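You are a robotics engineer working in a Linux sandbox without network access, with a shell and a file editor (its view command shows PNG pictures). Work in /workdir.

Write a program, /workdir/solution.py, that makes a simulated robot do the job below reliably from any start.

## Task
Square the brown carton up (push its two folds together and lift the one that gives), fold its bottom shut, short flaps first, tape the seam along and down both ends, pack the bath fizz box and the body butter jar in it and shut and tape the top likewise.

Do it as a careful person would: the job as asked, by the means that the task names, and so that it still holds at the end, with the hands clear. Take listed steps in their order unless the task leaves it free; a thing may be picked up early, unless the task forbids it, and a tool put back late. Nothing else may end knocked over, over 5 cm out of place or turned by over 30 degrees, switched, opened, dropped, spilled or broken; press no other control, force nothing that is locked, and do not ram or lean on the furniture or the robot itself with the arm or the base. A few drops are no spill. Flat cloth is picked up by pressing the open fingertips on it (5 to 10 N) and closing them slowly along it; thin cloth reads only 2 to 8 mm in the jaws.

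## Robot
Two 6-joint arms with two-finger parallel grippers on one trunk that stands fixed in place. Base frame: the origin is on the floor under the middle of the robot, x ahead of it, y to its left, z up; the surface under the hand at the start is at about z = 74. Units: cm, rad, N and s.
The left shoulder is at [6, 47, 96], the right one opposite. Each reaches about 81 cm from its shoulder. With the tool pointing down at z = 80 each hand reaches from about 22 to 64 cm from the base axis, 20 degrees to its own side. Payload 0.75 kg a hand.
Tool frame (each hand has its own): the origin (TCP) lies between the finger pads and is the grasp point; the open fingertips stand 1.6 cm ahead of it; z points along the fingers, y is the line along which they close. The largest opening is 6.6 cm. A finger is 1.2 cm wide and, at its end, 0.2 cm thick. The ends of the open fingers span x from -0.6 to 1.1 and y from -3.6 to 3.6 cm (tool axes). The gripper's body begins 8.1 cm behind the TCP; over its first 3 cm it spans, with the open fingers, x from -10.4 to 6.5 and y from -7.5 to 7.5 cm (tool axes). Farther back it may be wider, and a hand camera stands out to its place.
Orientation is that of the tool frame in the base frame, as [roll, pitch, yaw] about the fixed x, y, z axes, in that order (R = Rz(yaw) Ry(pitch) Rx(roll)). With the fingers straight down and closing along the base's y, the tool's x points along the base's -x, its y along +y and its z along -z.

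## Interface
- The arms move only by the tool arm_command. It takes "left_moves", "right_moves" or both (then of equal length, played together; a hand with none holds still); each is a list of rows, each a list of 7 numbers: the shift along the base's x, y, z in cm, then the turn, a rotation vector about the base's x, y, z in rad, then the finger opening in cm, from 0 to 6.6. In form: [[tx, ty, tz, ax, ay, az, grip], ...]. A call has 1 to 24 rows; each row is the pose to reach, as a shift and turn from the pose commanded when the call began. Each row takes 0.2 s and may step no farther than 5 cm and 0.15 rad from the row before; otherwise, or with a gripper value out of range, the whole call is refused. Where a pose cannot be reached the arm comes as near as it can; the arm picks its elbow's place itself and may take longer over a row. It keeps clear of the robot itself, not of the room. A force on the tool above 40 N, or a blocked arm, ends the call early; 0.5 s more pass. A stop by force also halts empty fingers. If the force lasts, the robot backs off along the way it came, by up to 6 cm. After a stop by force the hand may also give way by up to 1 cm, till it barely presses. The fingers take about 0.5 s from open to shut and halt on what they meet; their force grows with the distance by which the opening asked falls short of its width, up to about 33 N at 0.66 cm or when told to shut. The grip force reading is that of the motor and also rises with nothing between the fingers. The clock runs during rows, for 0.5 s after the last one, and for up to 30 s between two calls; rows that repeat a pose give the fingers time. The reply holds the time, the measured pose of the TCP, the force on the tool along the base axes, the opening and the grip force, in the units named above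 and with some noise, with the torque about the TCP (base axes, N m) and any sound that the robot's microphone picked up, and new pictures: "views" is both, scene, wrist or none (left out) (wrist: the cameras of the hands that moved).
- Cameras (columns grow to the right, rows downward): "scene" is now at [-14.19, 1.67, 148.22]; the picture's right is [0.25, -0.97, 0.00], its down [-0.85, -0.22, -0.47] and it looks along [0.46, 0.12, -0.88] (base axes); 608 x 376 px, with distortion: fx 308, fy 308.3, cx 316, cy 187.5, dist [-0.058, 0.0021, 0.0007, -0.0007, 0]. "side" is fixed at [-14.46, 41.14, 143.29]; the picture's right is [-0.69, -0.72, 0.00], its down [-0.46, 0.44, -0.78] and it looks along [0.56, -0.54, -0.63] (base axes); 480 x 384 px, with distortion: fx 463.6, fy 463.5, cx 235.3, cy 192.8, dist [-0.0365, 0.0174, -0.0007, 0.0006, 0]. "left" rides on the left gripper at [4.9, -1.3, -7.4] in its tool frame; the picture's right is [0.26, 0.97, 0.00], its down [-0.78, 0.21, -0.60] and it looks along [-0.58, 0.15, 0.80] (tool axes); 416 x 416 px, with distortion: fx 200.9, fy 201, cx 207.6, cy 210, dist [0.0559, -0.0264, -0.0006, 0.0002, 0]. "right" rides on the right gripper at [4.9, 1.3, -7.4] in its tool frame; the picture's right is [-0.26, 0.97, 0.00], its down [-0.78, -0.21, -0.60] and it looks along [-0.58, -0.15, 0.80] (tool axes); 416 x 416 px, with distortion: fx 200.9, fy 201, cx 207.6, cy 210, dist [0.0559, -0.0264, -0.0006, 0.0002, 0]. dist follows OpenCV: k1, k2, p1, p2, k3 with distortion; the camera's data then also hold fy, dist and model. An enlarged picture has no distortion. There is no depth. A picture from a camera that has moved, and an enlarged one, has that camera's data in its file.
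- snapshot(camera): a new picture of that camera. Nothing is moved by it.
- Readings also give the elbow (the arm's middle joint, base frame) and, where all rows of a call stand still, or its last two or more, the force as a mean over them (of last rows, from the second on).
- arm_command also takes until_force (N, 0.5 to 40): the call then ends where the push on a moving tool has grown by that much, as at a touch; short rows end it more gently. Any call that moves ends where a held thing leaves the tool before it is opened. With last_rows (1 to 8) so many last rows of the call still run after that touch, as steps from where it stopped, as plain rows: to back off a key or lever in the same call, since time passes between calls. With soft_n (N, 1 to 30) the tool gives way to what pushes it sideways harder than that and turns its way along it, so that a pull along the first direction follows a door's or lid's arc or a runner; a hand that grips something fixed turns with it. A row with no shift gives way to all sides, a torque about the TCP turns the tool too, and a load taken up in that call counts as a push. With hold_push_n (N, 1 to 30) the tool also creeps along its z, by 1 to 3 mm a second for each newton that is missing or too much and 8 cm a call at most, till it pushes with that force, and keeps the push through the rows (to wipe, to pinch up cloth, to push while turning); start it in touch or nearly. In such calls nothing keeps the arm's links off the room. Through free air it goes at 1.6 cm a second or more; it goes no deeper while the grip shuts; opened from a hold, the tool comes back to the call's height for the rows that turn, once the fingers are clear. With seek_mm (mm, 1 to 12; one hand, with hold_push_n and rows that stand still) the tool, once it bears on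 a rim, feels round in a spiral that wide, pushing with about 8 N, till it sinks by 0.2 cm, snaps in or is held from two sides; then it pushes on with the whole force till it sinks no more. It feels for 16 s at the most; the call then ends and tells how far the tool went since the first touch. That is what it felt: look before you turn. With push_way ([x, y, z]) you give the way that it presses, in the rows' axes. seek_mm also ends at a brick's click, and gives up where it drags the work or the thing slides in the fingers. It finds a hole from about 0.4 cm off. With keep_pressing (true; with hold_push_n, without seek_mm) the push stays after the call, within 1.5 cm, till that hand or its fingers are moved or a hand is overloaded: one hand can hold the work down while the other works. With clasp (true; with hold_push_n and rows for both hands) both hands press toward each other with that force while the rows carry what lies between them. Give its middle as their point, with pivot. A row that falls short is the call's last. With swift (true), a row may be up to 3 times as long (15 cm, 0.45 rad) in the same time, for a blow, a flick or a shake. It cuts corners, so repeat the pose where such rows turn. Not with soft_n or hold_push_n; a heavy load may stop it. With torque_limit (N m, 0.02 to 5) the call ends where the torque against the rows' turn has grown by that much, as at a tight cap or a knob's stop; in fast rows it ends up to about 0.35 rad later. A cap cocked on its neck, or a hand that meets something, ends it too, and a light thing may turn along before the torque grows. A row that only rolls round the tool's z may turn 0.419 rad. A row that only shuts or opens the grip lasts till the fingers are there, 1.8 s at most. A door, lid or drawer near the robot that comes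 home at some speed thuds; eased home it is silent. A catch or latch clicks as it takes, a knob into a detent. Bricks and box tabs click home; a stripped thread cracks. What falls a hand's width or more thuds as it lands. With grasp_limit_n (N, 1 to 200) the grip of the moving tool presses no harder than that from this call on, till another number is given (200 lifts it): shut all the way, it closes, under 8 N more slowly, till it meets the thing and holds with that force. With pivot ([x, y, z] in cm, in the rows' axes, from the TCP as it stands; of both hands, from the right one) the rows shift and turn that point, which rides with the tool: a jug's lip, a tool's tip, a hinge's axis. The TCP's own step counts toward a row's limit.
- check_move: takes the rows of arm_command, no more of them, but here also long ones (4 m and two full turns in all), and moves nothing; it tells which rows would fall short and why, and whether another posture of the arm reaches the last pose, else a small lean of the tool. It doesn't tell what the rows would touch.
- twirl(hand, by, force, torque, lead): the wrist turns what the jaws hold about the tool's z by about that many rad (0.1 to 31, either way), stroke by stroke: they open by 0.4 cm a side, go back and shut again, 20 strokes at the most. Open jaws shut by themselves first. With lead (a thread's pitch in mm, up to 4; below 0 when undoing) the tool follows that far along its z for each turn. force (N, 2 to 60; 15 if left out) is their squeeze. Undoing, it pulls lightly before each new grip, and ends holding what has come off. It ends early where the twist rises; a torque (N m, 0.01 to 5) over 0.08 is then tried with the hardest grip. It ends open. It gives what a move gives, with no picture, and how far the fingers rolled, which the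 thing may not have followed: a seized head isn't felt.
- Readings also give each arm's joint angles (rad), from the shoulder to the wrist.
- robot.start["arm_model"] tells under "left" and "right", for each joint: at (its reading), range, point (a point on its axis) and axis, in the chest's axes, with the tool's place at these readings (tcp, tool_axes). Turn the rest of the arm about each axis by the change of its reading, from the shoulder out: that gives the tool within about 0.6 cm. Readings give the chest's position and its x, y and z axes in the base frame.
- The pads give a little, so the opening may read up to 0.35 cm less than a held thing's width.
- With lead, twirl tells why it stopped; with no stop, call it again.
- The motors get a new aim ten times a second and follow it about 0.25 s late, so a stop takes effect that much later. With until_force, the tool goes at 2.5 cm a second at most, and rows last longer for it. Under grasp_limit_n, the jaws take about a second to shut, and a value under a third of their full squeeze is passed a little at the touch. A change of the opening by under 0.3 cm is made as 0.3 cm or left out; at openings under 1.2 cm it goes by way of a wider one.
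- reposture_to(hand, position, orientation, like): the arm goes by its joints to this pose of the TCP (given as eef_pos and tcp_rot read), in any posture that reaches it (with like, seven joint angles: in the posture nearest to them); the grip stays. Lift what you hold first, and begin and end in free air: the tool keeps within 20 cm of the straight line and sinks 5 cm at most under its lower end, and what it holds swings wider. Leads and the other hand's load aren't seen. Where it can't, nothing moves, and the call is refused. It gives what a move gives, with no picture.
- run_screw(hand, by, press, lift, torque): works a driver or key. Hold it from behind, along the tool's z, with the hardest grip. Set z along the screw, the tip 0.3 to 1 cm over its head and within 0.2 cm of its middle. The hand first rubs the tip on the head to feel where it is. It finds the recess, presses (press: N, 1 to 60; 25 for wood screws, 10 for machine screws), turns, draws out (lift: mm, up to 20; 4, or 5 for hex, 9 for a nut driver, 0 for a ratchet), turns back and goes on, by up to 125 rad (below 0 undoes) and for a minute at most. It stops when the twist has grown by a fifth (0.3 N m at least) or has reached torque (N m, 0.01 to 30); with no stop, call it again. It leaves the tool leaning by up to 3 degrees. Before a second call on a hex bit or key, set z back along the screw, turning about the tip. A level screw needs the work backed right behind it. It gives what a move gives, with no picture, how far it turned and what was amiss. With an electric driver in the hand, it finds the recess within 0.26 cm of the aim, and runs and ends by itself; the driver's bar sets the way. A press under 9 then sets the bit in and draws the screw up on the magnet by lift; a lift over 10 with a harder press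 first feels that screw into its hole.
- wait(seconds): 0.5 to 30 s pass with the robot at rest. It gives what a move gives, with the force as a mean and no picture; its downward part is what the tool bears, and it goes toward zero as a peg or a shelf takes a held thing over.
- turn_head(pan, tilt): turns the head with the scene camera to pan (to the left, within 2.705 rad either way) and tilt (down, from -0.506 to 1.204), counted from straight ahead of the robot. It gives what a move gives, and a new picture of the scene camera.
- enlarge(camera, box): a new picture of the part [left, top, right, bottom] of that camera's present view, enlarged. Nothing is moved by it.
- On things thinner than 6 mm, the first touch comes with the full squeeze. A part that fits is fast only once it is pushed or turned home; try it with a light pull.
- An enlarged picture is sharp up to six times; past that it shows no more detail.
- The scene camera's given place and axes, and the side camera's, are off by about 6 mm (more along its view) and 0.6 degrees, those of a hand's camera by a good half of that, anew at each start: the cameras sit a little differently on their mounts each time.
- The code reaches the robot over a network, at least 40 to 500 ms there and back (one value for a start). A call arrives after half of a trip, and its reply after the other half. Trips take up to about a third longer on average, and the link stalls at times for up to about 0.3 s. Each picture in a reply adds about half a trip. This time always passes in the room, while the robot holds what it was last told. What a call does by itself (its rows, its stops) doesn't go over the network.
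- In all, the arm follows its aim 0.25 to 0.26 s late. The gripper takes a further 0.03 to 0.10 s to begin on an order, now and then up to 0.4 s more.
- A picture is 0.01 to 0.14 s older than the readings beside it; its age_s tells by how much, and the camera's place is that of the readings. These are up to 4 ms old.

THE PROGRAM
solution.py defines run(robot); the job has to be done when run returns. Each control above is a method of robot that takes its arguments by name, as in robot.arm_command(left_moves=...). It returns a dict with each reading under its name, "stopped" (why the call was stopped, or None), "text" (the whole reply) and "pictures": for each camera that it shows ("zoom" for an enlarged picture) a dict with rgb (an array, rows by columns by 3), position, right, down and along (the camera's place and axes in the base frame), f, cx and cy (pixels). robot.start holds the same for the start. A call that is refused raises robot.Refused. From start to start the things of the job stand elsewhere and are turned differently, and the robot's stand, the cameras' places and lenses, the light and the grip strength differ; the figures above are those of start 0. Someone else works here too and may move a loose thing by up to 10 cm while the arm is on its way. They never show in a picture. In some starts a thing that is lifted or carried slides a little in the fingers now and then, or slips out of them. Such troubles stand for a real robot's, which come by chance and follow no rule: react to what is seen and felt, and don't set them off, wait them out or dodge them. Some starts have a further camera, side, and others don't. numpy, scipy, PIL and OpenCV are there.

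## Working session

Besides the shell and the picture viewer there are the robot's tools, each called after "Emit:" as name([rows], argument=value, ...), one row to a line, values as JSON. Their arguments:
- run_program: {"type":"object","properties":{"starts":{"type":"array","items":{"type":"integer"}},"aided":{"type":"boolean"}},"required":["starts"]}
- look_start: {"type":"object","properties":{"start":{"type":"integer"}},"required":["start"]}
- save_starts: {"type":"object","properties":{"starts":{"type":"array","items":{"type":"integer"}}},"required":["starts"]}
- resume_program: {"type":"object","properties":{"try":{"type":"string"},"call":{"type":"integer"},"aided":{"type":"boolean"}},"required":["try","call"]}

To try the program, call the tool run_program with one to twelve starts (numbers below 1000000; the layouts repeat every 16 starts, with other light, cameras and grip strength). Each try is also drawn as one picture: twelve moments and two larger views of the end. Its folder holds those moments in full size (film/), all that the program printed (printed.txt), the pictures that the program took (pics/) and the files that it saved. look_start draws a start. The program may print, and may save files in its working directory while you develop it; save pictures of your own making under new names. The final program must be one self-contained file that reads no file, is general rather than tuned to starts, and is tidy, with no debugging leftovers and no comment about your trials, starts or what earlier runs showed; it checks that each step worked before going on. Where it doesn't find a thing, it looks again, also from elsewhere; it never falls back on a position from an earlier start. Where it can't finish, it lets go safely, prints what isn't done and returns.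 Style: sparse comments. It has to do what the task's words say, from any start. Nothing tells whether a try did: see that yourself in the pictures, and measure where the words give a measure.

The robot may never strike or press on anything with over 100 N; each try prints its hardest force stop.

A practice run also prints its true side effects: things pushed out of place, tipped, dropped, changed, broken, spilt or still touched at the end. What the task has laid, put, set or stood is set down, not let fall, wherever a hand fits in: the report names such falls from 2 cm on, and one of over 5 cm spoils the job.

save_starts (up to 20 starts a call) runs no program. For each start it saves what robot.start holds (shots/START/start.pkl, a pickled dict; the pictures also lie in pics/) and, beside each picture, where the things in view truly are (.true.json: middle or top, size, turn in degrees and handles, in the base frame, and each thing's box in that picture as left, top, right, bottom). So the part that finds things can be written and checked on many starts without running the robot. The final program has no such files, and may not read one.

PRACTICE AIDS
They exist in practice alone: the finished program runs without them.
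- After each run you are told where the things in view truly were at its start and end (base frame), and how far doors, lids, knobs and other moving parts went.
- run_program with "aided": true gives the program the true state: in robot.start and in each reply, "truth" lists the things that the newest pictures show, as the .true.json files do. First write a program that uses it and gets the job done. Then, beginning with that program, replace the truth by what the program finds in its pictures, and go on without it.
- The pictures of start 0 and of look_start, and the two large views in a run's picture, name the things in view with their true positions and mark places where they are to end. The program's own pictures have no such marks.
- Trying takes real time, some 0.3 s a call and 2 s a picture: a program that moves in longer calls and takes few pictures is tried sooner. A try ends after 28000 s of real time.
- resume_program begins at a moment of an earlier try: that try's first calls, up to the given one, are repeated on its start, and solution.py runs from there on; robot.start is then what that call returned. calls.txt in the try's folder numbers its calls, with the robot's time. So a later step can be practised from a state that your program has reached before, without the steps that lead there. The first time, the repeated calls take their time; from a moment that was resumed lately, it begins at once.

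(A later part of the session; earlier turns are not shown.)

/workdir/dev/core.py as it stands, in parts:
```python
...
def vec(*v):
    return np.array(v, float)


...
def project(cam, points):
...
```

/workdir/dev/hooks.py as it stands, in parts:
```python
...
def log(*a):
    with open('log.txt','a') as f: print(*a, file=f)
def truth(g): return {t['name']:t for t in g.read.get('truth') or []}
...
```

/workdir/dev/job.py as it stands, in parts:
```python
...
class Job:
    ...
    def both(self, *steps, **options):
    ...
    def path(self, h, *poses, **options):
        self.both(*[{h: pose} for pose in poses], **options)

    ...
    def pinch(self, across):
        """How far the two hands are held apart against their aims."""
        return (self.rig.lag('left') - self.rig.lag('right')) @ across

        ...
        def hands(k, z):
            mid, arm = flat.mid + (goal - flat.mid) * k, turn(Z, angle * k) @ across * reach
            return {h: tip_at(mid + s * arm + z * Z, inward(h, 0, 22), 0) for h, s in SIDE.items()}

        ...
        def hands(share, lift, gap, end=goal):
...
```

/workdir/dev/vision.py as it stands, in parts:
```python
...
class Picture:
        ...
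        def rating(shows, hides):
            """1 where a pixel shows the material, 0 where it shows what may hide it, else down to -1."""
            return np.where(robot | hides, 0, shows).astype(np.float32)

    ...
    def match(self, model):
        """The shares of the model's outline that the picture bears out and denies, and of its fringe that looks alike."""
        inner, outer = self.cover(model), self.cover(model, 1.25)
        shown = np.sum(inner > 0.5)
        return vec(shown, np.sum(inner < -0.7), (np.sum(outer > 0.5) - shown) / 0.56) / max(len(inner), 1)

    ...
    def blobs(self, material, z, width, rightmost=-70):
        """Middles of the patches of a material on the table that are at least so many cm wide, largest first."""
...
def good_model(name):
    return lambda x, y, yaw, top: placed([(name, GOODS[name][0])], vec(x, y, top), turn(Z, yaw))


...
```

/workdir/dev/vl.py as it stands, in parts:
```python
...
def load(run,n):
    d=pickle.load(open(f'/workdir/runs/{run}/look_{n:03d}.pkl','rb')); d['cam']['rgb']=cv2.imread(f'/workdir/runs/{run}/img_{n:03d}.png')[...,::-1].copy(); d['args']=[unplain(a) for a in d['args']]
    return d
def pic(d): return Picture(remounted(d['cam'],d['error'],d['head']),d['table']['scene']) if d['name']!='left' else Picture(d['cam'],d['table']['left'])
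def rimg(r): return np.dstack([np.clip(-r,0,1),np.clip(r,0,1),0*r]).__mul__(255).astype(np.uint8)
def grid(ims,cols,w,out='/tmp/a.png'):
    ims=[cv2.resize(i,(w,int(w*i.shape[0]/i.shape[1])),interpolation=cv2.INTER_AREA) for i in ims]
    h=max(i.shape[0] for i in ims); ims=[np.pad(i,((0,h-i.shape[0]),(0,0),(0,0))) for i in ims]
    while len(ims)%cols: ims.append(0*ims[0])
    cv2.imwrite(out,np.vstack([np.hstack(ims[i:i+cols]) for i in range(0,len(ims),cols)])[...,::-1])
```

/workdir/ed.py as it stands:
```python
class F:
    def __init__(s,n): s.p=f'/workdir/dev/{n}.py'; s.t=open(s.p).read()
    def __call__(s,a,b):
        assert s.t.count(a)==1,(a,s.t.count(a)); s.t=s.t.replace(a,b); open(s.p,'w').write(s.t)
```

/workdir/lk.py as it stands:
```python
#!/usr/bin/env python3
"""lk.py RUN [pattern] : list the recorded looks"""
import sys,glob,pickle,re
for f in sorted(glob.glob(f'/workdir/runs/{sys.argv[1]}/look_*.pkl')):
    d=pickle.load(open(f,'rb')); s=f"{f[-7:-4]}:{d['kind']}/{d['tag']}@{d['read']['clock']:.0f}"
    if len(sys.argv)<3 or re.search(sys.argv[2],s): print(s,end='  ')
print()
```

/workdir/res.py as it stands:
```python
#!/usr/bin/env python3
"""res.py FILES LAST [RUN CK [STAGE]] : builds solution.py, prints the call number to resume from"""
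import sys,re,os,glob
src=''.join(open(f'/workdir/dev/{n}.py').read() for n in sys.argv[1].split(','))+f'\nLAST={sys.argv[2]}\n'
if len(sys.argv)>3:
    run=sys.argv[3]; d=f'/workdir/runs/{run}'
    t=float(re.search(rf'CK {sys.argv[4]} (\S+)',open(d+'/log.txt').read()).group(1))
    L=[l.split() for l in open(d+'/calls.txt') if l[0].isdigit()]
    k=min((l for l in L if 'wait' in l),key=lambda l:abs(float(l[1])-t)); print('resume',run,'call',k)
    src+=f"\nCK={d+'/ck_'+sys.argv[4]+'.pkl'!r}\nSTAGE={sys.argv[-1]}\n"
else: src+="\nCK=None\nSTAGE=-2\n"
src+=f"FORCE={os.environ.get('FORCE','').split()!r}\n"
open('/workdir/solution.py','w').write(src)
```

```bash
cd /workdir && cat dev/vision.py
```

```text
PLATE = vec(-24, 17.77, 60.36, 83.3)


def backproject(cam, pixel, z):
    """Where the ray through a pixel meets a level plane."""
    xy = (np.asarray(pixel, float) - (cam['cx'], cam['cy'])) / cam['f']
    xy = xy / (1 + cam.get('dist', [0])[0] * np.sum(xy ** 2, -1, keepdims=True))
    ray = cam['along'] + xy[..., :1] * cam['right'] + xy[..., 1:] * cam['down']
    return cam['position'] + ray * (z - cam['position'][2]) / np.minimum(ray[..., 2:], -0.01)


def displaced(cam, position, R):
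    return {**cam, 'position': position, **{axis: R @ cam[axis] for axis in ('right', 'down', 'along')}}


def remounted(cam, error, head):
    """The camera as it truly sits, given its mount's error in the axes of the head's picture."""
    C = np.column_stack([head['right'], head['down'], head['along']])
    return displaced(cam, cam['position'] + C @ error[:3], expm(C @ error[3:] / 100))


def plate_edges(plate):
    """Points on the free edges of the plate that the arms stand on, with the outward direction."""
    rear, front, side, top = plate
    points = [((front, y, top), X) for y in np.linspace(-34, 34, 50)]
    points += [((rear, s * y, top), -X) for y in np.linspace(10, 55, 25) for s in (1, -1)]
    points += [((x, s * side, top), s * Y) for x in np.linspace(-21, -2, 25) for s in (1, -1)]
    return np.array(points, float).transpose(1, 0, 2)


def edge_marks(cam, seen_from, reach):
    """Where the plate's colour ends, searched across each expected edge."""
    points, out = plate_edges(PLATE)
    pixels = project(seen_from, points)
    along = project(seen_from, points + np.cross(Z, out)) - pixels
    normals = along[:, ::-1] * (-1, 1) / np.linalg.norm(along, axis=1, keepdims=True)
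    normals *= np.sign(np.sum(normals * (project(seen_from, points + out) - pixels), 1, keepdims=True))
    steps = np.arange(-reach - 2, reach + 2.1, 0.25)
    grid = (pixels[:, None] + steps[:, None] * normals[:, None]).astype(np.float32)
    strips = cv2.remap(cv2.GaussianBlur(cam['rgb'].astype(np.float32), (0, 0), 0.6), grid, None, cv2.INTER_LINEAR)
    change = np.linalg.norm(strips - strips[:, :8].mean(1, keepdims=True), axis=2)
    slope = np.maximum(change[:, 6:] - change[:, :-6], 0) * (np.maximum.accumulate(change, 1)[:, :-6] < 22)
    peak = slope ** 4
    marks = pixels + normals * (peak @ steps[3:-3] / (peak.sum(1) + 1e-9))[:, None]
    inside = np.all((grid > 2) & (grid < vec(*cam['rgb'].shape[1::-1]) - 3), axis=(1, 2))
    return marks, normals, inside & (slope.max(1) > 18) & ((points - cam['position']) @ cam['along'] > 20)


def mount_error(pictures):
    error, points = np.zeros(6), plate_edges(PLATE)[0]
    for reach in (12, 4):
        found = [edge_marks(cam, remounted(cam, error, cam), reach) for cam in pictures]

        def misses(e):
            return np.concatenate([np.sum((project(remounted(cam, e, cam), points) - marks) * normals, 1)[good]
                                   for cam, (marks, normals, good) in zip(pictures, found)] + [e / 5])

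        error = least_squares(misses, error, loss='soft_l1', f_scale=0.3).x
    return error


def ramp(x, edge, width):
    return np.clip((x - edge) / width, -1, 1)


def log_colours(rgb):
    return np.log(cv2.GaussianBlur(rgb.astype(np.float32), (0, 0), 0.9) + 6)


def table_colour(cam):
    """The colour of the table, which is the least red thing there, as this camera sees it."""
    points = np.array([(x, y, TABLE) for x in range(22, 57) for y in range(-45, 36)])
    u, v = project(cam, points[(points - cam['position']) @ cam['along'] > 15]).astype(int).T
    inside = (u >= 0) & (v >= 0) & (u < cam['rgb'].shape[1]) & (v < cam['rgb'].shape[0])
    logs = log_colours(cam['rgb'])[v[inside], u[inside]]
    logs = logs[logs[:, 1] > np.median(logs[:, 1]) - 0.4]
    red = logs[:, 0] - logs[:, 1]
    return np.median(logs[red < np.percentile(red, 15) + 0.05], axis=0)


class Picture:
    """Compares models, which are lists of (material, corners of a convex part), with a picture."""

    def __init__(self, cam, table):
        self.cam = cam
        r, g, b = np.moveaxis(log_colours(cam['rgb']) - table, 2, 0)
        burnt = cv2.blur(cam['rgb'], (3, 3)) > 250
        r = np.where(burnt[..., 0], np.maximum(r, g + np.minimum(2 * (g - b), 0.32)), r)
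        g = np.where(burnt[..., 1] & ~burnt[..., 0], np.maximum(g, (r + b) / 2), g)
        red, yellow, light = r - g, g - b, np.maximum(np.maximum(r, b) - 0.15, g)
        warm = np.minimum(ramp(red, 0.16, 0.05), ramp(yellow, 0, 0.05))
        scarlet = np.minimum(ramp(red - 0.6 * np.maximum(yellow, 0), 0.5, 0.1), ramp(yellow, -0.27, 0.05))
        lit = yellow + 0.3 * np.minimum(light, 0)
        gold = np.minimum(np.minimum(warm, -scarlet), np.maximum(ramp(lit - red / 4, 0.35, 0.08), ramp(lit - red, 0.02, 0.05)))
        pale = np.minimum(np.minimum(ramp(red - yellow, 0.13, 0.05), -ramp(yellow, 0.01, 0.04)), -scarlet)
        robot = (light < -0.4) & (pale > -0.5) & (red < 0.3) | (light < -1.7)
        bright = ramp(light + np.maximum(yellow - 0.6, 0), -0.5, 0.15)

        def rating(shows, hides):
            """1 where a pixel shows the material, 0 where it shows what may hide it, else down to -1."""
            return np.where(robot | hides, 0, shows).astype(np.float32)

        self.light, self.hue = light, np.dstack([red, yellow])
        self.rating = {'card': rating(warm, scarlet > 0),
                       'red': rating(scarlet, False),
                       'tape': rating(np.maximum(gold, np.minimum(warm, -0.15)), scarlet > 0),
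                       'jar': rating(np.maximum(gold, np.minimum(np.maximum(warm, pale), -0.3)), False),
                       'box': rating(pale, gold > 0),
                       'finger': -bright,
                       'air': bright}

    def cover(self, model, grown=1.0):
        """The ratings of the pixels that the model covers; later parts hide earlier ones."""
        pixels = project(self.cam, np.concatenate([corners for _, corners in model]))
        pixels += (grown - 1) * (pixels - pixels.mean(0))
        size = self.cam['rgb'].shape[1::-1]
        low, high = (np.clip(edge, 0, size).astype(int) for edge in (pixels.min(0), pixels.max(0) + 2))
        if np.any(high <= low):
            return np.zeros(0)
        canvas, materials = np.zeros((high - low)[::-1], np.uint8), list(self.rating)
        pixels = np.clip((pixels - low) * 16, -1e5, 1e5).astype(np.int32)
        for material, corners in model:
            part, pixels = pixels[:len(corners)], pixels[len(corners):]
            cv2.fillConvexPoly(canvas, cv2.convexHull(part), materials.index(material) + 1 if material else 0, shift=4)
        return np.concatenate([self.rating[m][low[1]:high[1], low[0]:high[0]][canvas == materials.index(m) + 1]
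                               for m in {m for m, _ in model if m}])

    def fit(self, model, start, spread, trust=15, rounds=24):
        """Evolves the model's parameters to the best match, drawn to `start` by `trust`."""
        scale = np.diag(spread)[:, np.nonzero(spread)[0]]
        rng, at, shape = np.random.default_rng(0), np.zeros(scale.shape[1]), np.eye(scale.shape[1])

        def score(x):
            return self.cover(model(*(start + scale @ x))).sum() - trust * x @ x

        for _ in range(rounds):
            steps = rng.standard_normal((12 + 3 * len(at), len(at))) @ shape.T
            steps = np.r_[steps, -steps]
            best = steps[np.argsort([-score(at + step) for step in steps])[:len(steps) // 5]]
            at += best.mean(0)
            shape = np.linalg.cholesky(0.4 * shape @ shape.T + 0.6 * best.T @ best / len(best))
        return start + scale @ at

    def match(self, model):
        """The shares of the model's outline that the picture bears out and denies, and of its fringe that looks alike."""
        inner, outer = self.cover(model), self.cover(model, 1.25)
        shown = np.sum(inner > 0.5)
        return vec(shown, np.sum(inner < -0.7), (np.sum(outer > 0.5) - shown) / 0.56) / max(len(inner), 1)

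    def sample(self, values, points):
        pixels = project(self.cam, points).astype(np.float32)
        return cv2.remap(values, pixels, None, cv2.INTER_LINEAR, borderMode=cv2.BORDER_REPLICATE)

    def blobs(self, material, z, width, rightmost=-70):
        """Middles of the patches of a material on the table that are at least so many cm wide, largest first."""
        points = backproject(self.cam, np.dstack(np.indices(self.light.shape)[::-1]), z)
        green = (np.abs(self.hue).max(2) < 0.05) & np.all(np.abs(points[..., :2] - (37, -12)) < (21, 58), 2)
        green = cv2.erode(green.astype(np.uint8), np.ones((5, 5)))
        if not green.any():
            return []
        table = cv2.fillConvexPoly(green, cv2.convexHull(cv2.findNonZero(green)), 1)
        kernel = np.ones((int(width * self.cam['f'] / 100),) * 2)
        mask = cv2.morphologyEx(table * (self.rating[material] > 0) * (points[..., 1] > rightmost), cv2.MORPH_CLOSE, kernel)
        n, labels = cv2.connectedComponents(cv2.morphologyEx(mask, cv2.MORPH_OPEN, kernel))
        return [patch.mean(0) for patch in sorted((points[labels == k] for k in range(1, n)), key=len, reverse=True)]


def block(xs, ys, zs):
    return np.array([(x, y, z) for x in xs for y in ys for z in zs], float)


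def drum(x, y, radius, zs):
    return np.array([(x, y, z) + radius * heading(a) for a in range(0, 360, 15) for z in zs])


def placed(model, p, R):
    return [(material, p + corners @ R.T) for material, corners in model]


GOODS = {'box': (block((-6.25, 6.25), (-2.4, 2.4), (-5, 0)), 5.0), 'jar': (drum(0, 0, 2.8, (-5.4, 0)), 5.4)}
GUN = [(None, np.r_[drum(12.9, 2.6, 5.6, (-2.7,)), block((4, 24), (-3, 2), (-2.7,))]),
       ('red', block((-5.9, 6.8), (-1, 1.2), (-1.55, 1.55))),
       ('tape', np.r_[block((17.7,), (5.1,), (-2.4, 2.4)), block((22.4,), (-4,), (-2.4, 2.4))]),
       ('tape', drum(23.5, -3.4, 1.2, (-2.4, 2.4))),
       ('tape', drum(12.9, 2.6, 5.4, (-2.4, 2.4))),
       ('red', drum(12.9, 2.6, 3.6, (2.4,)))]
FINGER = np.r_[block((-0.5, 0.87), (3.5, 3.6), (1.2,)), block((-1.25, 1.6), (3.8, 5.1), (-2.1,))]
FINGERS = [(material, corners * (1, side, 1)) for material, corners in (
    ('air', np.concatenate([FINGER + margin for margin in block((-0.7, 0.7), (-0.7, 0.7), (0.7,))])),
    ('finger', FINGER),
    (None, np.r_[FINGER[4:], 1.5 * FINGER[4:] - 0.5 * FINGER[:4]])) for side in (1, -1)]


def gun_model(p, R, eye):
    return placed(GUN if (eye - p) @ R[:, 2] > 0 else GUN[1:-1] + GUN[:1], p, R)


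def good_model(name):
    return lambda x, y, yaw, top: placed([(name, GOODS[name][0])], vec(x, y, top), turn(Z, yaw))


def flat_model(x, y, yaw, rise):
    low = block((-18.1, 3), (-11.7, 11.7), (0.2,))
    high = block((-3, 18.1), (-11.7, 11.7), (0.8 + max(rise, 0),))
    return placed([('card', np.r_[low, high, high - (0, 0, 0.6)])], vec(x, y, TABLE), turn(Z, yaw))


def carton_model(c):
    if c.roll in (LYING, ON_END):
        long, short, tube = turn(c.U, c.skew) @ Z, c.V, c.U if c.roll == ON_END else -c.U
        mid = c.mid + (10.68 * long[2] + 0.2) * Z
    else:
        long, short, tube = c.U, heading(c.yaw + 90 + c.skew), Z
        mid = c.at(0, 0, -3.9)
    model = []
    for out, along, angle, (far, half, hinge) in zip((short, -short, long, -long), (long, long, short, short), c.flaps,
                                                     2 * [(7.85, 10.7, 4.3)] + 2 * [(10.85, 7.7, 3.9)]):
        wall, ends = mid + far * out, np.array([[-half], [half]]) * along
        inside, up = swept(angle, 7.6, 0)
        foot, crease = wall - (4.5 if c.roll == TOP_UP else hinge + 7.6) * tube, wall + hinge * tube
        tip = crease - (inside + 0.15) * out + up * tube
        model += [('card', np.r_[foot + ends, crease + ends]), ('card', np.r_[crease + 0.97 * ends, tip + 0.97 * ends])]
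    if c.roll == TOP_UP:
        model.append(('card', c.mid + block((-10.7, 10.7), (-7.7, 7.7), (0.6,)) @ np.array([long, short, tube])))
    return model


def carton_family(guess, loose=OPEN):
    """Cartons like the guess: how to make one from its parameters, their start and their spread."""
    def carton(x, y, yaw, skew, *flaps):
        return Carton(vec(x, y, TABLE), yaw, guess.roll, skew, flaps)

    soft = guess.roll != TOP_UP and guess.flaps[2] < 45
    return carton, vec(*guess.mid[:2], guess.yaw, guess.skew * soft, *guess.flaps), vec(1.5, 1.5, 6, 6 * soft, *loose)


def sight_hand(picture, p, R, reach):
    """The line of sight to an open hand near this pose, as a point and two axes across it, or None."""
    across = frame(p - picture.cam['position'], x=Y)[:, :2]

    def model(*shift):
        return placed(FINGERS, p + across @ shift, R)

    steps = np.arange(-reach, reach + 0.1, 0.5)
    start = max(((a, b) for a in steps for b in steps), key=lambda shift: picture.cover(model(*shift)).sum())
    found = picture.fit(model, start, (0.3, 0.3), 1, 6)
    return (p + across @ found, across) if picture.cover(model(*found)).mean() > 0.65 else None


def zero_errors(arm, views):
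    """By how much the joints read wrong, from pictures of the fingers at known readings; None if they disagree."""
    def unlikely(z):
        """The errors are some degrees, and they nearly cancel for a hand that hangs in front of the robot."""
        return np.r_[z / np.radians((3, 1.6, 2.4, 6, 5, 0.2)), (arm.told(rest + z)[0] - arm.told(rest)[0]) / 0.25]

    def misses(z):
        return np.reshape([(arm.told(q + z)[0] - point) @ across for q, point, across in sights], (-1, 2))

    zero, rest = arm.zero, arm.ik(vec(35, arm.shoulder[1] / 3, 101), DOWN)
    for reach, loss in ((4, 'soft_l1'), (1, 'cauchy')):
        sights = [(q, sight_hand(picture, *arm.told(q + zero), reach)) for picture, q in views]
        sights = [(q, *sight) for q, sight in sights if sight]
        zero = least_squares(lambda z: np.r_[misses(z).ravel() / 0.15, unlikely(z)], zero, loss=loss).x
    return zero if np.sum(np.linalg.norm(misses(zero), axis=1) < 0.5) > len(views) / 2 else None


class Eyes:
    """Finds the things of the job with the head's camera. What is not found comes back as None."""

    def __init__(self, rig):
        self.rig = rig
        self.error = self.table = self.head = self.last = None

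    def shot(self, reply, name):
        return self.rig.take(reply)['pictures'][name]

    def turn_head(self, pan=0.0, tilt=0.85):
        self.head = self.shot(self.rig.robot.turn_head(pan=pan, tilt=tilt), 'scene')
        return self.head

    def calibrate(self):
        self.error = mount_error([self.turn_head(pan, 1.2) for pan in (0.7, -0.7, 0.0)] + [self.turn_head()])
        self.table = {'scene': table_colour(self.head),
                      'left': table_colour(self.shot(self.rig.robot.snapshot(camera='left'), 'left'))}

    def picture(self, cam):
        return Picture(remounted(cam, self.error, self.head), self.table['scene'])

    def zoom(self, point, half):
        size = vec(*self.head['rgb'].shape[1::-1])
        half = min(half * self.head['f'] / ((point - self.head['position']) @ self.head['along']), size[1] / 2)
        mid = np.clip(project(self.head, point), half, size - half)
        box = np.r_[mid - half, mid + half].astype(int).tolist()
        return self.picture(self.shot(self.rig.robot.enlarge(camera='scene', box=box), 'zoom'))

    def find(self, model, guess, spread, yaws, limits, patch):
        """Fits a model, whose parameters begin with x, y and yaw: at the guess, anywhere, and with the head turned."""
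        def best(picture, starts, scale, *options):
            fits = [picture.fit(model, start, np.multiply(spread, scale), *options) for start in starts]
            return sorted(fits, key=lambda found: -picture.cover(model(*found)).sum())

        def turned(start):
            return [vec(*start[:2], start[2] + yaw, *guess[3:]) for yaw in yaws]

        def refine(start):
            corners = np.concatenate([part for _, part in model(*start)])
            self.last = picture = self.zoom((corners.min(0) + corners.max(0)) / 2, 9 + np.ptp(corners, axis=0).max() / 2.5)
            found = picture.fit(model, start, spread)
            if np.linalg.norm(found[:2] - start[:2]) > 2.5 or abs(found[2] - start[2]) > 10 or not fits(found):
                found = best(picture, turned(found), 1.5, 4)[0]
            return found if fits(found) else None

        def fits(found):
            shown, denied, fringe = self.last.match(model(*found))
            on_table = 20 < found[0] < 63 and -66 < found[1] < 48
            return on_table and shown > limits[0] and denied < limits[1] and fringe < 0.35

        found = None if np.isnan(guess[0]) else refine(guess)
        for pan in (0.0, 0.35, -0.35):
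            if found is None:
                whole = self.picture(self.turn_head(pan))
                for blob in whole.blobs(*patch)[:4]:
                    if found is None:
                        rough = np.r_[2, 2, 2, np.zeros(len(guess) - 3)]
                        found = refine(best(whole, turned(vec(*blob[:2], guess[2])), rough, 2, 9)[0])
                if pan:
                    self.turn_head()
        return found

    def flat(self, guess=None):
        start = vec(*guess.mid[:2], guess.yaw, 0) if guess else vec(np.nan, np.nan, 0, 0)
        found = self.find(flat_model, start, (2, 2, 8, 0.1), (0, 45, 90, 135), (0.5, 0.06), ('card', TABLE, 4))
        if found is None:
            return None
        x, y, yaw, rise = found
        slots = [self.last.sample(self.last.light, vec(x, y, TABLE + 0.8 + max(rise, 0)) + (
            block(side * np.linspace(2, 4, 21), (-10, -8, -6, 6, 8, 10), (0,)) @ turn(Z, yaw).T).reshape(21, 6, 3))
                 for side in (-1, 1)]
        depths = [np.mean(np.median(s, 0) - s.min(0)) for s in slots]
        return Flat(vec(x, y, TABLE), wrap(yaw + 180 * (depths[1] > depths[0])))

    def carton(self, guess, loose=OPEN):
        """`loose` tells by how many degrees each flap may be off the guess."""
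        carton, start, spread = carton_family(guess, loose)
        found = self.find(lambda *x: carton_model(carton(*x)), start, spread, (-60, -30, 0, 30, 60), (0.25, 0.13),
                          ('card', TABLE + 10, 4))
        return None if found is None else carton(*found)

    def ranked(self, guesses, doubt):
        """These cartons, fitted to one picture, the likeliest first."""
        picture = self.zoom(guesses[0].mid + 9 * Z, 26)
        fits = [carton(*picture.fit(lambda *x: carton_model(carton(*x)), start, doubt * spread, 10 / doubt))
                for carton, start, spread in map(carton_family, guesses)]
        return sorted(fits, key=lambda c: -picture.cover(carton_model(c)).sum())

    def stance(self, *guesses):
        """The carton, whichever of these ways it stands."""
        fits = self.ranked(guesses, 2.5)
        return self.carton(fits[0]) or self.carton(fits[1])

    def gun(self, guess=None):
        """The gun on the table, as the place of its handle and its axes."""
        def pose(x, y, yaw):
            return vec(x, y, TABLE + 2.9), turn(Z, yaw)

        start = vec(*guess[0][:2], bearing(guess[1][:, 0])) if guess else vec(np.nan, np.nan, 0)
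        found = self.find(lambda *x: placed(GUN, *pose(*x)), start, (1.5, 1.5, 8), range(0, 360, 45), (0.35, 0.12),
                          ('red', TABLE + 3.5, 1.5))
        return None if found is None else pose(*found)

    def gun_stays(self, gun):
        return self.zoom(gun[0] + gun[1] @ vec(9, 1.5, 0), 19).match(placed(GUN, *gun))[1] < 0.2

    def held_gun(self, p, R):
        """The gun in a hand at this pose, in the hand's axes."""
        def pose(*x):
            G = TIPPED @ expm(np.radians(x[3:]))
            return TIPPED @ x[:3] - G @ HELD_AT, G

        def model(*x):
            origin, G = pose(*x)
            return gun_model(p + R @ origin, R @ G, self.head['position'])

        picture = self.zoom(p + R @ TIPPED @ vec(5, 1.5, 0), 19)
        for wider in (1, 3):
            found = picture.fit(model, np.zeros(6), (wider, 0.3, 0.4 * wider, 2.5, 4 * wider, 2), 70)
            shown, denied, _ = picture.match(model(*found))
            if shown > 0.3 and denied < 0.12:
                return pose(*found)

    def good(self, name, guess=None):
        height = GOODS[name][1]
        start = vec(*guess.top[:2], guess.yaw, guess.top[2]) if guess else vec(np.nan, np.nan, 0, TABLE + 0.9 + height)
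        found = self.find(good_model(name), start, (0.8, 0.8, 8 * (name == 'box'), 0),
                          (0, 45, 90, 135) if name == 'box' else (0,), (0.25, 0.2), (name, TABLE + 4, 1.4, -25))
        return None if found is None else Good(vec(*found[:2], found[3]), found[2], height)

    def close_up(self, name, guess):
        """A thing under the left hand, as that hand's camera shows it."""
        cam = self.shot(self.rig.robot.snapshot(camera='left'), 'left')
        shift, R = self.rig.misreading('left')
        picture, model = Picture(displaced(cam, shift + R @ cam['position'], R), self.table['left']), good_model(name)
        found = picture.fit(model, vec(*guess.top[:2], guess.yaw, guess.top[2]), (1, 1, 3 * (name == 'box'), 0.4), 100)
        shown, denied, _ = picture.match(model(*found))
        if shown > 0.35 and denied < 0.25 and np.linalg.norm(found[:2] - guess.top[:2]) < 1.5:
            return Good(vec(*found[:2], found[3]), found[2], guess.height)

    def packed(self, name, c):
        """The thing where it shows inside the open carton."""
        picture, height = self.zoom(c.at(0, 0, 0), 21), GOODS[name][1]
        points = np.array([[c.at(u, v, -2.6) for u in np.arange(-3, 10, 0.5)] for v in np.arange(-6.5, 7, 0.5)])
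        shown = (picture.sample(picture.rating[name], points) > 0) & (picture.sample(picture.light, points) > -0.3)
        if shown.sum() < 8:
            return None
        walls = [(None, corners) for _, corners in carton_model(c)[2:4] + carton_model(c)[6:8]]
        start = points[shown].mean(0) - 3 * c.U * (name == 'box')
        x, y, yaw, top = picture.fit(lambda *x: good_model(name)(*x) + walls,
                                     vec(*start[:2], c.yaw, TABLE + 0.7 + height), (1.5, 1, 4, 0), 5)
        return Good(vec(x, y, top), yaw, height)

    def taped(self, c):
        """Whether a strip shows on both sides of the seam and down the near end."""
        picture = self.zoom(c.at(0, 0, -3), 21)
        places = [(u, 0.8) for u in range(-9, 10, 2)] + [(-10.9, -1), (-10.9, -2)]
        hues = picture.sample(picture.hue, [[c.at(u, v, h) for v in (-0.6, 0.6, -6, -5, 5, 6)] for u, h in places])
        contrast = np.linalg.norm(hues[:, :2] - np.median(hues[:, 2:], 1, keepdims=True), axis=2)
        return np.sum(contrast < 0.045) < 3 and contrast[-2:].min() > 0.1
```

```bash
cd /workdir && cat > /tmp/pn.py <<'E'
import json,glob,sys,numpy as np,re
for d in sorted(glob.glob('runs/08[3-8]_*')):
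    try: L=[json.loads(l) for l in open(d+'/truth.jsonl')]
    except Exception: continue
    out=[];on=False
    for i,e in enumerate(L):
        r=e['r']
        lag={h:np.array(r[h+'_eef_pos']) for h in('left','right')}
        if e['tag'].startswith('roll_over') and i and L[i-1]['tag'].startswith('squeeze'): on=True; out.append('|'); n=0
        if on and not e['tag'].startswith('roll_over'): on=False
        if on:
            out.append(e['t'])
    # use log lines
    txt=open(d+'/log.txt').read().split('\n'); s='';on=False;prev=''
    for l in txt:
        if l.startswith('SEE') or l.startswith('CLAMP'): continue
        if l.startswith('roll_over') and prev.startswith('squeeze'):
            on=True; s+=' |'; k=0; ls=[prev,l]
        elif on: ls=[l]
        if on:
            for q in ls:
                es=re.findall(r'e=([-\d.]+),([-\d.]+),([-\d.]+) F=([-\d]+),([-\d]+)',q)
                if len(es)==2:
                    p=float(es[0][1])-float(es[1][1]); f=(int(es[0][4])-int(es[1][4]))
                    if p<0.05: on=False;break
                    s+=f' {p*10:.0f}/{f}'+('H' if 'heard' in q else '')
        prev=l
    print(d[5:],s)
E
python3 /tmp/pn.py | cut -c1-200
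```

```text
085_start45 
086_start34 
086_start36 
086_start42 
086_start43 
086_start45 
086_start46 
087_start34  | 11/39 11/15 10/15 10/23 11/28 10/26 10/27 10/29 10/30 12/30 | 13/44 13/22 14/18 14/30 13/24 12/19 13/19 10/23 9/24
087_start36  | 8/40 8/11 7/18 8/19 9/24 9/25 9/27 8/29 9/30 | 14/43 14/20 14/22 13/25 14/21 12/16 12/15 10/24 10/22
087_start40  | 8/36 8/13 7/12 8/18 7/23 7/21 7/21 7/21 7/28 | 11/43 12/18 13/22 12/23 12/20 12/17 12/18 7/23 7/25
087_start42  | 8/36 9/18 8/16 9/23 9/24 8/27 10/29 9/24 | 14/42 13/15 14/23 13/24 13/22 12/17 13/18 9/21 8/21
087_start45  | 8/35 9/12 9/12 9/20 9/19 9/24 9/26 9/31 1/-9 | 16/41 16/23 15/27 16/23 15/23 16/19 15/15 11/25 10/24
087_start46  | 7/37 6/8 7/8 7/16 6/21 6/19 7/16 6/17 7/25 5/23 6/19 | 15/44 15/24 15/25 16/30 16/25 16/21 14/22 11/26 10/27
088_start48  | 8/36 9/15 8/16 8/20 9/23 8/25 8/24 7/20 9/32 1/-9 | 12/42 12/15 13/20 12/25 12/22 11/15 12/19 7/23 7/21
088_start49  | 7/30 7/2 7/11 6/14 3/13 2/12 1/-12 4/-1
088_start51  | 9/38 9/8 9/16 8/25 9/26 10/26 10/27 8/31 9/35 9/30 | 14/43 14/20 14/20 14/29 14/21 13/18 13/20 11/23 10/21
088_start53  | 10/36 10/17 9/18 9/23 9/24 9/20 9/24 9/25 8/34 1/-10 2/-1 | 14/44 14/23 14/24 14/25 14/22 14/15 13/22 10/25 9/23
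088_start54  | 9/35 10/14 9/13 9/21 9/25 8/23 8/23 8/26 8/20 7/25 1/-10 3/1 2/4 1/1 | 14/41 15/18 14/23 14/28 12/23 13/18 12/20 8/22 8/19
088_start55  | 7/31 8/9 8/11 9/20 8/19 8/17 8/22 8/26 8/27 8/29 1/-10 | 15/44 15/25 17/27 17/35 15/30 15/23 15/20 13/24 13/29
088_start57  | 7/37 7/6 7/13 7/17 7/20 7/24 8/24 7/24 8/30 | 13/42 12/19 13/20 13/24 12/20 11/16 11/16 9/23 9/26
088_start59 
```

```bash
cd /workdir && python3 - <<'E'
import sys; sys.path.insert(0,'/workdir')
from ed import F
rep=F('job')
rep("""        for ks in np.linspace(0, 1, angle // 10 + 1)[1:].reshape(-1, 3):
            gap -= np.clip((pinch - self.pinch(start.V)) / 2, 0, 0.2) * soft
            lifts = np.interp(ks, (0.3, 0.5, 0.8, 1), (3, 3, 3, 1.3) if soft else (3, 7, 4, 3.1))
            self.both(*[hands(k, lift, gap) for k, lift in zip(ks, lifts)], speed=6, spin=0.35)
""","""        for ks in np.linspace(0, 1, angle // 10 + 1)[1:].reshape(-1, 1 if soft else 3):
            gap -= np.clip((pinch - self.pinch(start.V)) / 2, 0, 0.1) * soft
            lifts = np.interp(ks, (0.3, 0.5, 0.8, 1), (3, 3, 3, 1.3) if soft else (3, 7, 4, 3.1))
            self.both(*[hands(k, lift, gap) for k, lift in zip(ks, lifts)], speed=6, spin=0.35)
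""")
E
./res.py core,things,vision,job,hooks 2 088_start49 1; sed -n 1,30p runs/088_start59/log.txt | grep -v "^calib" | cut -c1-160; ./lk.py 088_start59 good | head -30
```

```text
resume 088_start49 call ['187', '272.4', 's', 'wait']
== -1 calibrate
ZERO 0.5,-0.1,0.4,-1.1,-0.7,-0.0
ZERO res 0.21 0.09 0.05 0.02 0.05 0.04 0.10 0.05
ZERO -0.2,-0.2,0.6,0.9,-1.3,0.0
ZERO res 0.10 0.13 0.01 0.06 0.09 0.04 0.08 0.28
CK -1 46.8
== 0 survey
survey:1 t=50 c=41.8,-16.2,74.7 y7 th=2 e1z=0.01 | r 52.3,-43.1,121.7 e=-0.1,0.1,-0.1 F=-0,2,5 
survey:1 t=55 c=41.9,-16.2,74.6 y8 th=2 e1z=0.00 | r 29.9,-49.6,104.3 e=-0.1,-0.1,-0.2 F=2,1,2 
SEE good survey:2  err -0.0,-0.1,0.0 m=0.88,0.01,0.00
SEE good survey:2 NONE err  m=0.88,0.01,0.00
survey:2 t=65 c=41.9,-16.2,74.6 y8 th=2 e1z=0.00 | l 25.7,40.2,109.0 e=-0.4,0.2,0.6 F=9,-4,6 
SEE good survey:2 NONE err  m=0.88,0.01,0.00
survey:2 t=74 c=41.9,-16.2,74.6 y8 th=2 e1z=0.00 | l 28.0,20.3,105.5 e=0.0,0.3,0.1 F=-7,8,-6 
RETRY cent call last):
  File "solution.py", line 1001, in persist
    return step()
  File "solution.py", line 1074, in survey
    box, jar = self.look_for('box'), self.look_for('jar')
                                     ~~~~~~~~~~~~~^^^^^^^
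013:good/survey:2@56  014:good/survey:2@56  015:good/survey:2@58  016:good/survey:2@59  017:good/survey:2@60  018:good/survey:2@62  019:good/survey:2@63  020:good/survey:2@66  021:good/survey:2@68  022:good/survey:2@69  023:good/survey:2@70  024:good/survey:2@72  025:good/survey:2@98  026:good/survey:2@99  027:good/survey:2@100  028:good/survey:2@102  029:good/survey:2@103  030:good/survey:2@105  031:good/survey:2@108  032:good/survey:2@109  033:good/survey:2@110  034:good/survey:2@112  035:good/survey:2@113  036:good/survey:2@139  037:good/survey:2@140  038:good/survey:2@142  039:good/survey:2@143  040:good/survey:2@144  041:good/survey:2@146  042:good/survey:2@149  043:good/survey:2@150  044:good/survey:2@152  045:good/survey:2@153  046:good/survey:2@155  047:good/survey:2@181  048:good/survey:2@182  049:good/survey:2@183  050:good/survey:2@185  051:good/survey:2@186  052:good/survey:2@188  053:good/survey:2@191  054:good/survey:2@192  055:good/survey:2@194  056:good/survey:2@195  057:good/survey:2@196  
```

Emit:
resume_program(try="088_start49", call=187, aided=true)

```text
start 49: the program ran to its end; ended at 323 s after 39 calls; force stops 0; side effects: none; picture: runs/089_start49/film.png
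truly, at the start (base frame, cm): brown carton middle [36.9, 3.9, 74.2], turned 2.0 degrees; bath fizz box middle [46.8, 29.2, 77.4], turned -102.0 degrees; brown carton inside top [37.0, 0.2, 81.8], turned 2.0 degrees; body butter jar middle [38.0, 31.6, 77.6], turned -105.0 degrees; brown carton left bottom flap middle [34.1, -3.9, 74.8], turned to 0.0 degrees (shut 90.0, open 0.0); brown carton left wall middle [33.9, 3.8, 74.8], turned to 2.0 degrees (shut 90.0, open 0.0); brown carton front bottom flap middle [37.2, -4.2, 74.2], turned to 0.0 degrees (shut 90.0, open 0.0); order board middle [42.1, 30.5, 74.4], turned -105.0 degrees; brown carton left top flap middle [33.7, 11.6, 74.8], turned to 0.0 degrees (shut 90.0, open 0.0); brown carton front top flap middle [36.7, 12.0, 74.2], turned to 0.0 degrees (shut 90.0, open 0.0); brown carton back bottom flap middle [52.1, -3.7, 75.1], turned to 0.0 degrees (shut 90.0, open 0.0); brown carton back top flap middle [51.6, 12.5, 75.1], turned to 0.0 degrees (shut 90.0, open 0.0); brown carton back wall middle [51.9, 4.4, 75.1], turned to 178.0 degrees (shut 90.0, open 0.0)
truly, at the end (base frame, cm): brown carton middle [34.2, 1.3, 85.9], turned 166.0 degrees; bath fizz box middle [46.8, 29.2, 77.4], turned -102.0 degrees; brown carton inside top [32.3, -6.2, 89.6], turned 166.0 degrees; body butter jar middle [38.0, 31.6, 77.6], turned -105.0 degrees; brown carton back bottom flap middle [30.6, -13.7, 94.0], turned to 0.5 degrees (shut 90.0, open 0.0); brown carton front bottom flap middle [34.2, 1.3, 94.0], turned to 0.0 degrees (shut 90.0, open 0.0); brown carton back wall middle [30.6, -13.7, 85.9], turned to 89.2 degrees (shut 90.0, open 0.0); brown carton right bottom flap middle [22.1, -3.6, 93.6], turned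 to 0.4 degrees (shut 90.0, open 0.0); brown carton left bottom flap middle [42.8, -8.8, 93.6], turned to 0.1 degrees (shut 90.0, open 0.0); brown carton right wall middle [22.0, -3.6, 85.9], turned to 90.8 degrees (shut 90.0, open 0.0); brown carton left wall middle [42.8, -8.8, 85.9], turned to 90.8 degrees (shut 90.0, open 0.0); brown carton back top flap middle [30.6, -13.6, 77.8], turned to 0.7 degrees (shut 90.0, open 0.0); red tape gun middle [41.0, -38.0, 76.9], turned 10.0 degrees; brown carton front top flap middle [34.2, 1.2, 77.8], turned to 0.8 degrees (shut 90.0, open 0.0); order board middle [42.1, 30.5, 74.4], turned -105.0 degrees; brown carton right top flap middle [22.1, -3.6, 78.2], turned to 0.5 degrees (shut 90.0, open 0.0)
truly, parts that move: brown carton left bottom flap turns from 90 (shut) to 0 (open) degrees: 0 at the start, 0 to 0.1 on the way, 0.1 at the end; brown carton left wall turns from 90 (shut) to 0 (open) degrees: 2 at the start, 2 to 135 on the way, 90.8 at the end; brown carton front bottom flap turns from 90 (shut) to 0 (open) degrees: 0 at the start, 0 to 0 on the way, 0 at the end; brown carton left top flap turns from 90 (shut) to 0 (open) degrees: 0 at the start, 0 to 0.4 on the way, 0.3 at the end; brown carton front top flap turns from 90 (shut) to 0 (open) degrees: 0 at the start, 0 to 1.5 on the way, 0.8 at the end; brown carton back bottom flap turns from 90 (shut) to 0 (open) degrees: 0 at the start, 0 to 0.6 on the way, 0.5 at the end; brown carton back top flap turns from 90 (shut) to 0 (open) degrees: 0 at the start, 0 to 0.7 on the way, 0.7 at the end; brown carton back wall turns from 90 (shut) to 0 (open) degrees: 178 at the start, 45 to 178 on the way, 89.2 at the end
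done
```

```bash
cd /workdir/dev && cat vl.py && python3 - <<'E'
from vl import *
a=cv2.imread('../runs/088_start59/img_014.png'); b=cv2.imread('../runs/088_start59/img_015.png')
print(a.shape,b.shape)
a=cv2.resize(a,(376,376))
cv2.imwrite('/tmp/a.png',np.hstack([b,a]))
E
```

```text
import pickle,glob,os,sys
src=''.join(open(f'/workdir/dev/{n}.py').read() for n in ('core','things',os.environ.get('VIS','vision'),'job'))
h=open('/workdir/dev/hooks.py').read(); src+=h[:h.index('JOB=[None]')]+h[h.index('def plain'):h.index('def record')]
exec(src)
def load(run,n):
    d=pickle.load(open(f'/workdir/runs/{run}/look_{n:03d}.pkl','rb')); d['cam']['rgb']=cv2.imread(f'/workdir/runs/{run}/img_{n:03d}.png')[...,::-1].copy(); d['args']=[unplain(a) for a in d['args']]
    return d
def pic(d): return Picture(remounted(d['cam'],d['error'],d['head']),d['table']['scene']) if d['name']!='left' else Picture(d['cam'],d['table']['left'])
def rimg(r): return np.dstack([np.clip(-r,0,1),np.clip(r,0,1),0*r]).__mul__(255).astype(np.uint8)
def grid(ims,cols,w,out='/tmp/a.png'):
    ims=[cv2.resize(i,(w,int(w*i.shape[0]/i.shape[1])),interpolation=cv2.INTER_AREA) for i in ims]
    h=max(i.shape[0] for i in ims); ims=[np.pad(i,((0,h-i.shape[0]),(0,0),(0,0))) for i in ims]
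    while len(ims)%cols: ims.append(0*ims[0])
    cv2.imwrite(out,np.vstack([np.hstack(ims[i:i+cols]) for i in range(0,len(ims),cols)])[...,::-1])
(378, 608, 3) (376, 608, 3)
```

View /tmp/a.png

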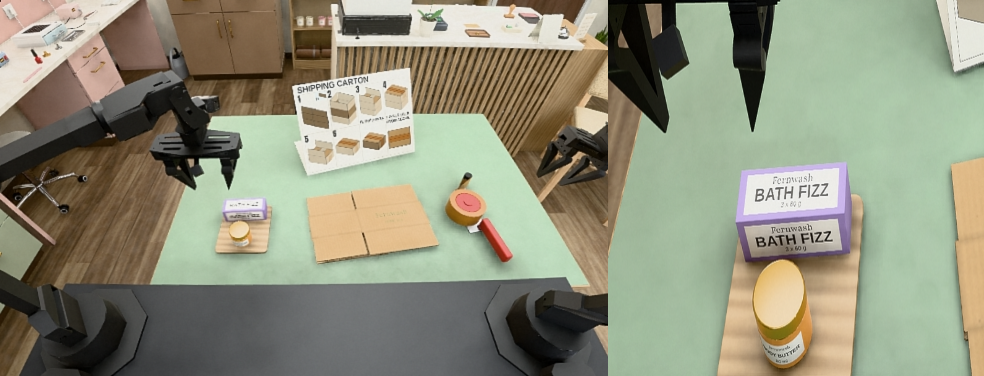

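```bash
cd /workdir/dev && python3 - <<'E'
from vl import *
d=load('088_start59',14); P=pic(d); t=d['truth']['body butter jar']; c=vec(*t['centre'])
m=good_model('jar')(c[0],c[1],0,80.3); print(P.match(m))
u,v=project(P.cam,vec(c[0],c[1],80.3)).astype(int)
for du,dv in((0,0),(-25,0),(25,0),(0,-25),(0,25),(0,50),(-80,20)):
    print(du,dv,P.cam['rgb'][v+dv,u+du],P.hue[v+dv,u+du].round(2),P.light[v+dv,u+du].round(2))
d2=load('088_start59',15); W=pic(d2); u2,v2=project(W.cam,c).astype(int)
print(W.blobs('jar',78,1.4,-25),np.exp(d['table']['scene']))
f=lambda a:cv2.resize(a[v2-25:v2+25,u2-25:u2+25],(200,200),interpolation=0)
g=lambda a:cv2.resize(a[max(v-80,0):v+80,u-80:u+80],(200,200))
grid([g(P.cam['rgb']),g(rimg(P.rating['jar'])),f(W.cam['rgb']),f(rimg(W.rating['jar']))],4,200)
E
ls; ls ../shots | wc -l
```

```text
[0.24 0.   0.  ]
0 0 [237 210 165] [0.24 0.09] 0.1
-25 0 [232 196 132] [0.29 0.23] 0.09
25 0 [236 213 173] [0.23 0.05] 0.1
0 -25 [230 190 114] [0.31 0.34] 0.08
0 25 [237 215 179] [0.22 0.03] 0.1
0 50 [163 112  40] [0.47 0.79] -0.27
-80 20 [225 195 156] [0.26 0.07] 0.05
[] [188.59 213.86 184.73]
an.py
clr.py
col.py
cont.py
core.py
core_087.py
core_old.py
cov.py
cov2.py
cov3.py
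dbg.py
e1.py
e10.py
e11.py
e12.py
e13.py
e14.py
e15.py
e16.py
e17.py
e18.py
e19.py
e2.py
e20.py
e3.py
e4.py
e5.py
e6.py
e7.py
e8.py
e9.py
expo.py
fg.py
fg2.py
fg3.py
fg4.py
fg5.py
fg6.py
fg7.py
fg8.py
fg9.py
fric.py
hg.py
hooks.py
jam.py
job.py
job_067.py
job_068.py
job_069.py
job_070.py
job_075.py
job_078.py
job_081.py
job_087.py
job_old.py
joff.py
kin.py
lay.py
lib0.py
mock.py
off.py
pk.py
poses.py
qmap.py
reach.py
reach2.py
rect.py
stiff.py
stub.py
t1.py
t2.py
t3.py
t4.py
t5.py
t6.py
t7.py
td.py
things.py
tips.py
tov.py
tov2.py
tov3.py
tov4.py
tq.py
vision.py
vision0.py
vision_067.py
vision_081.py
vision_087.py
vl.py
x.py
x1.py
76
```

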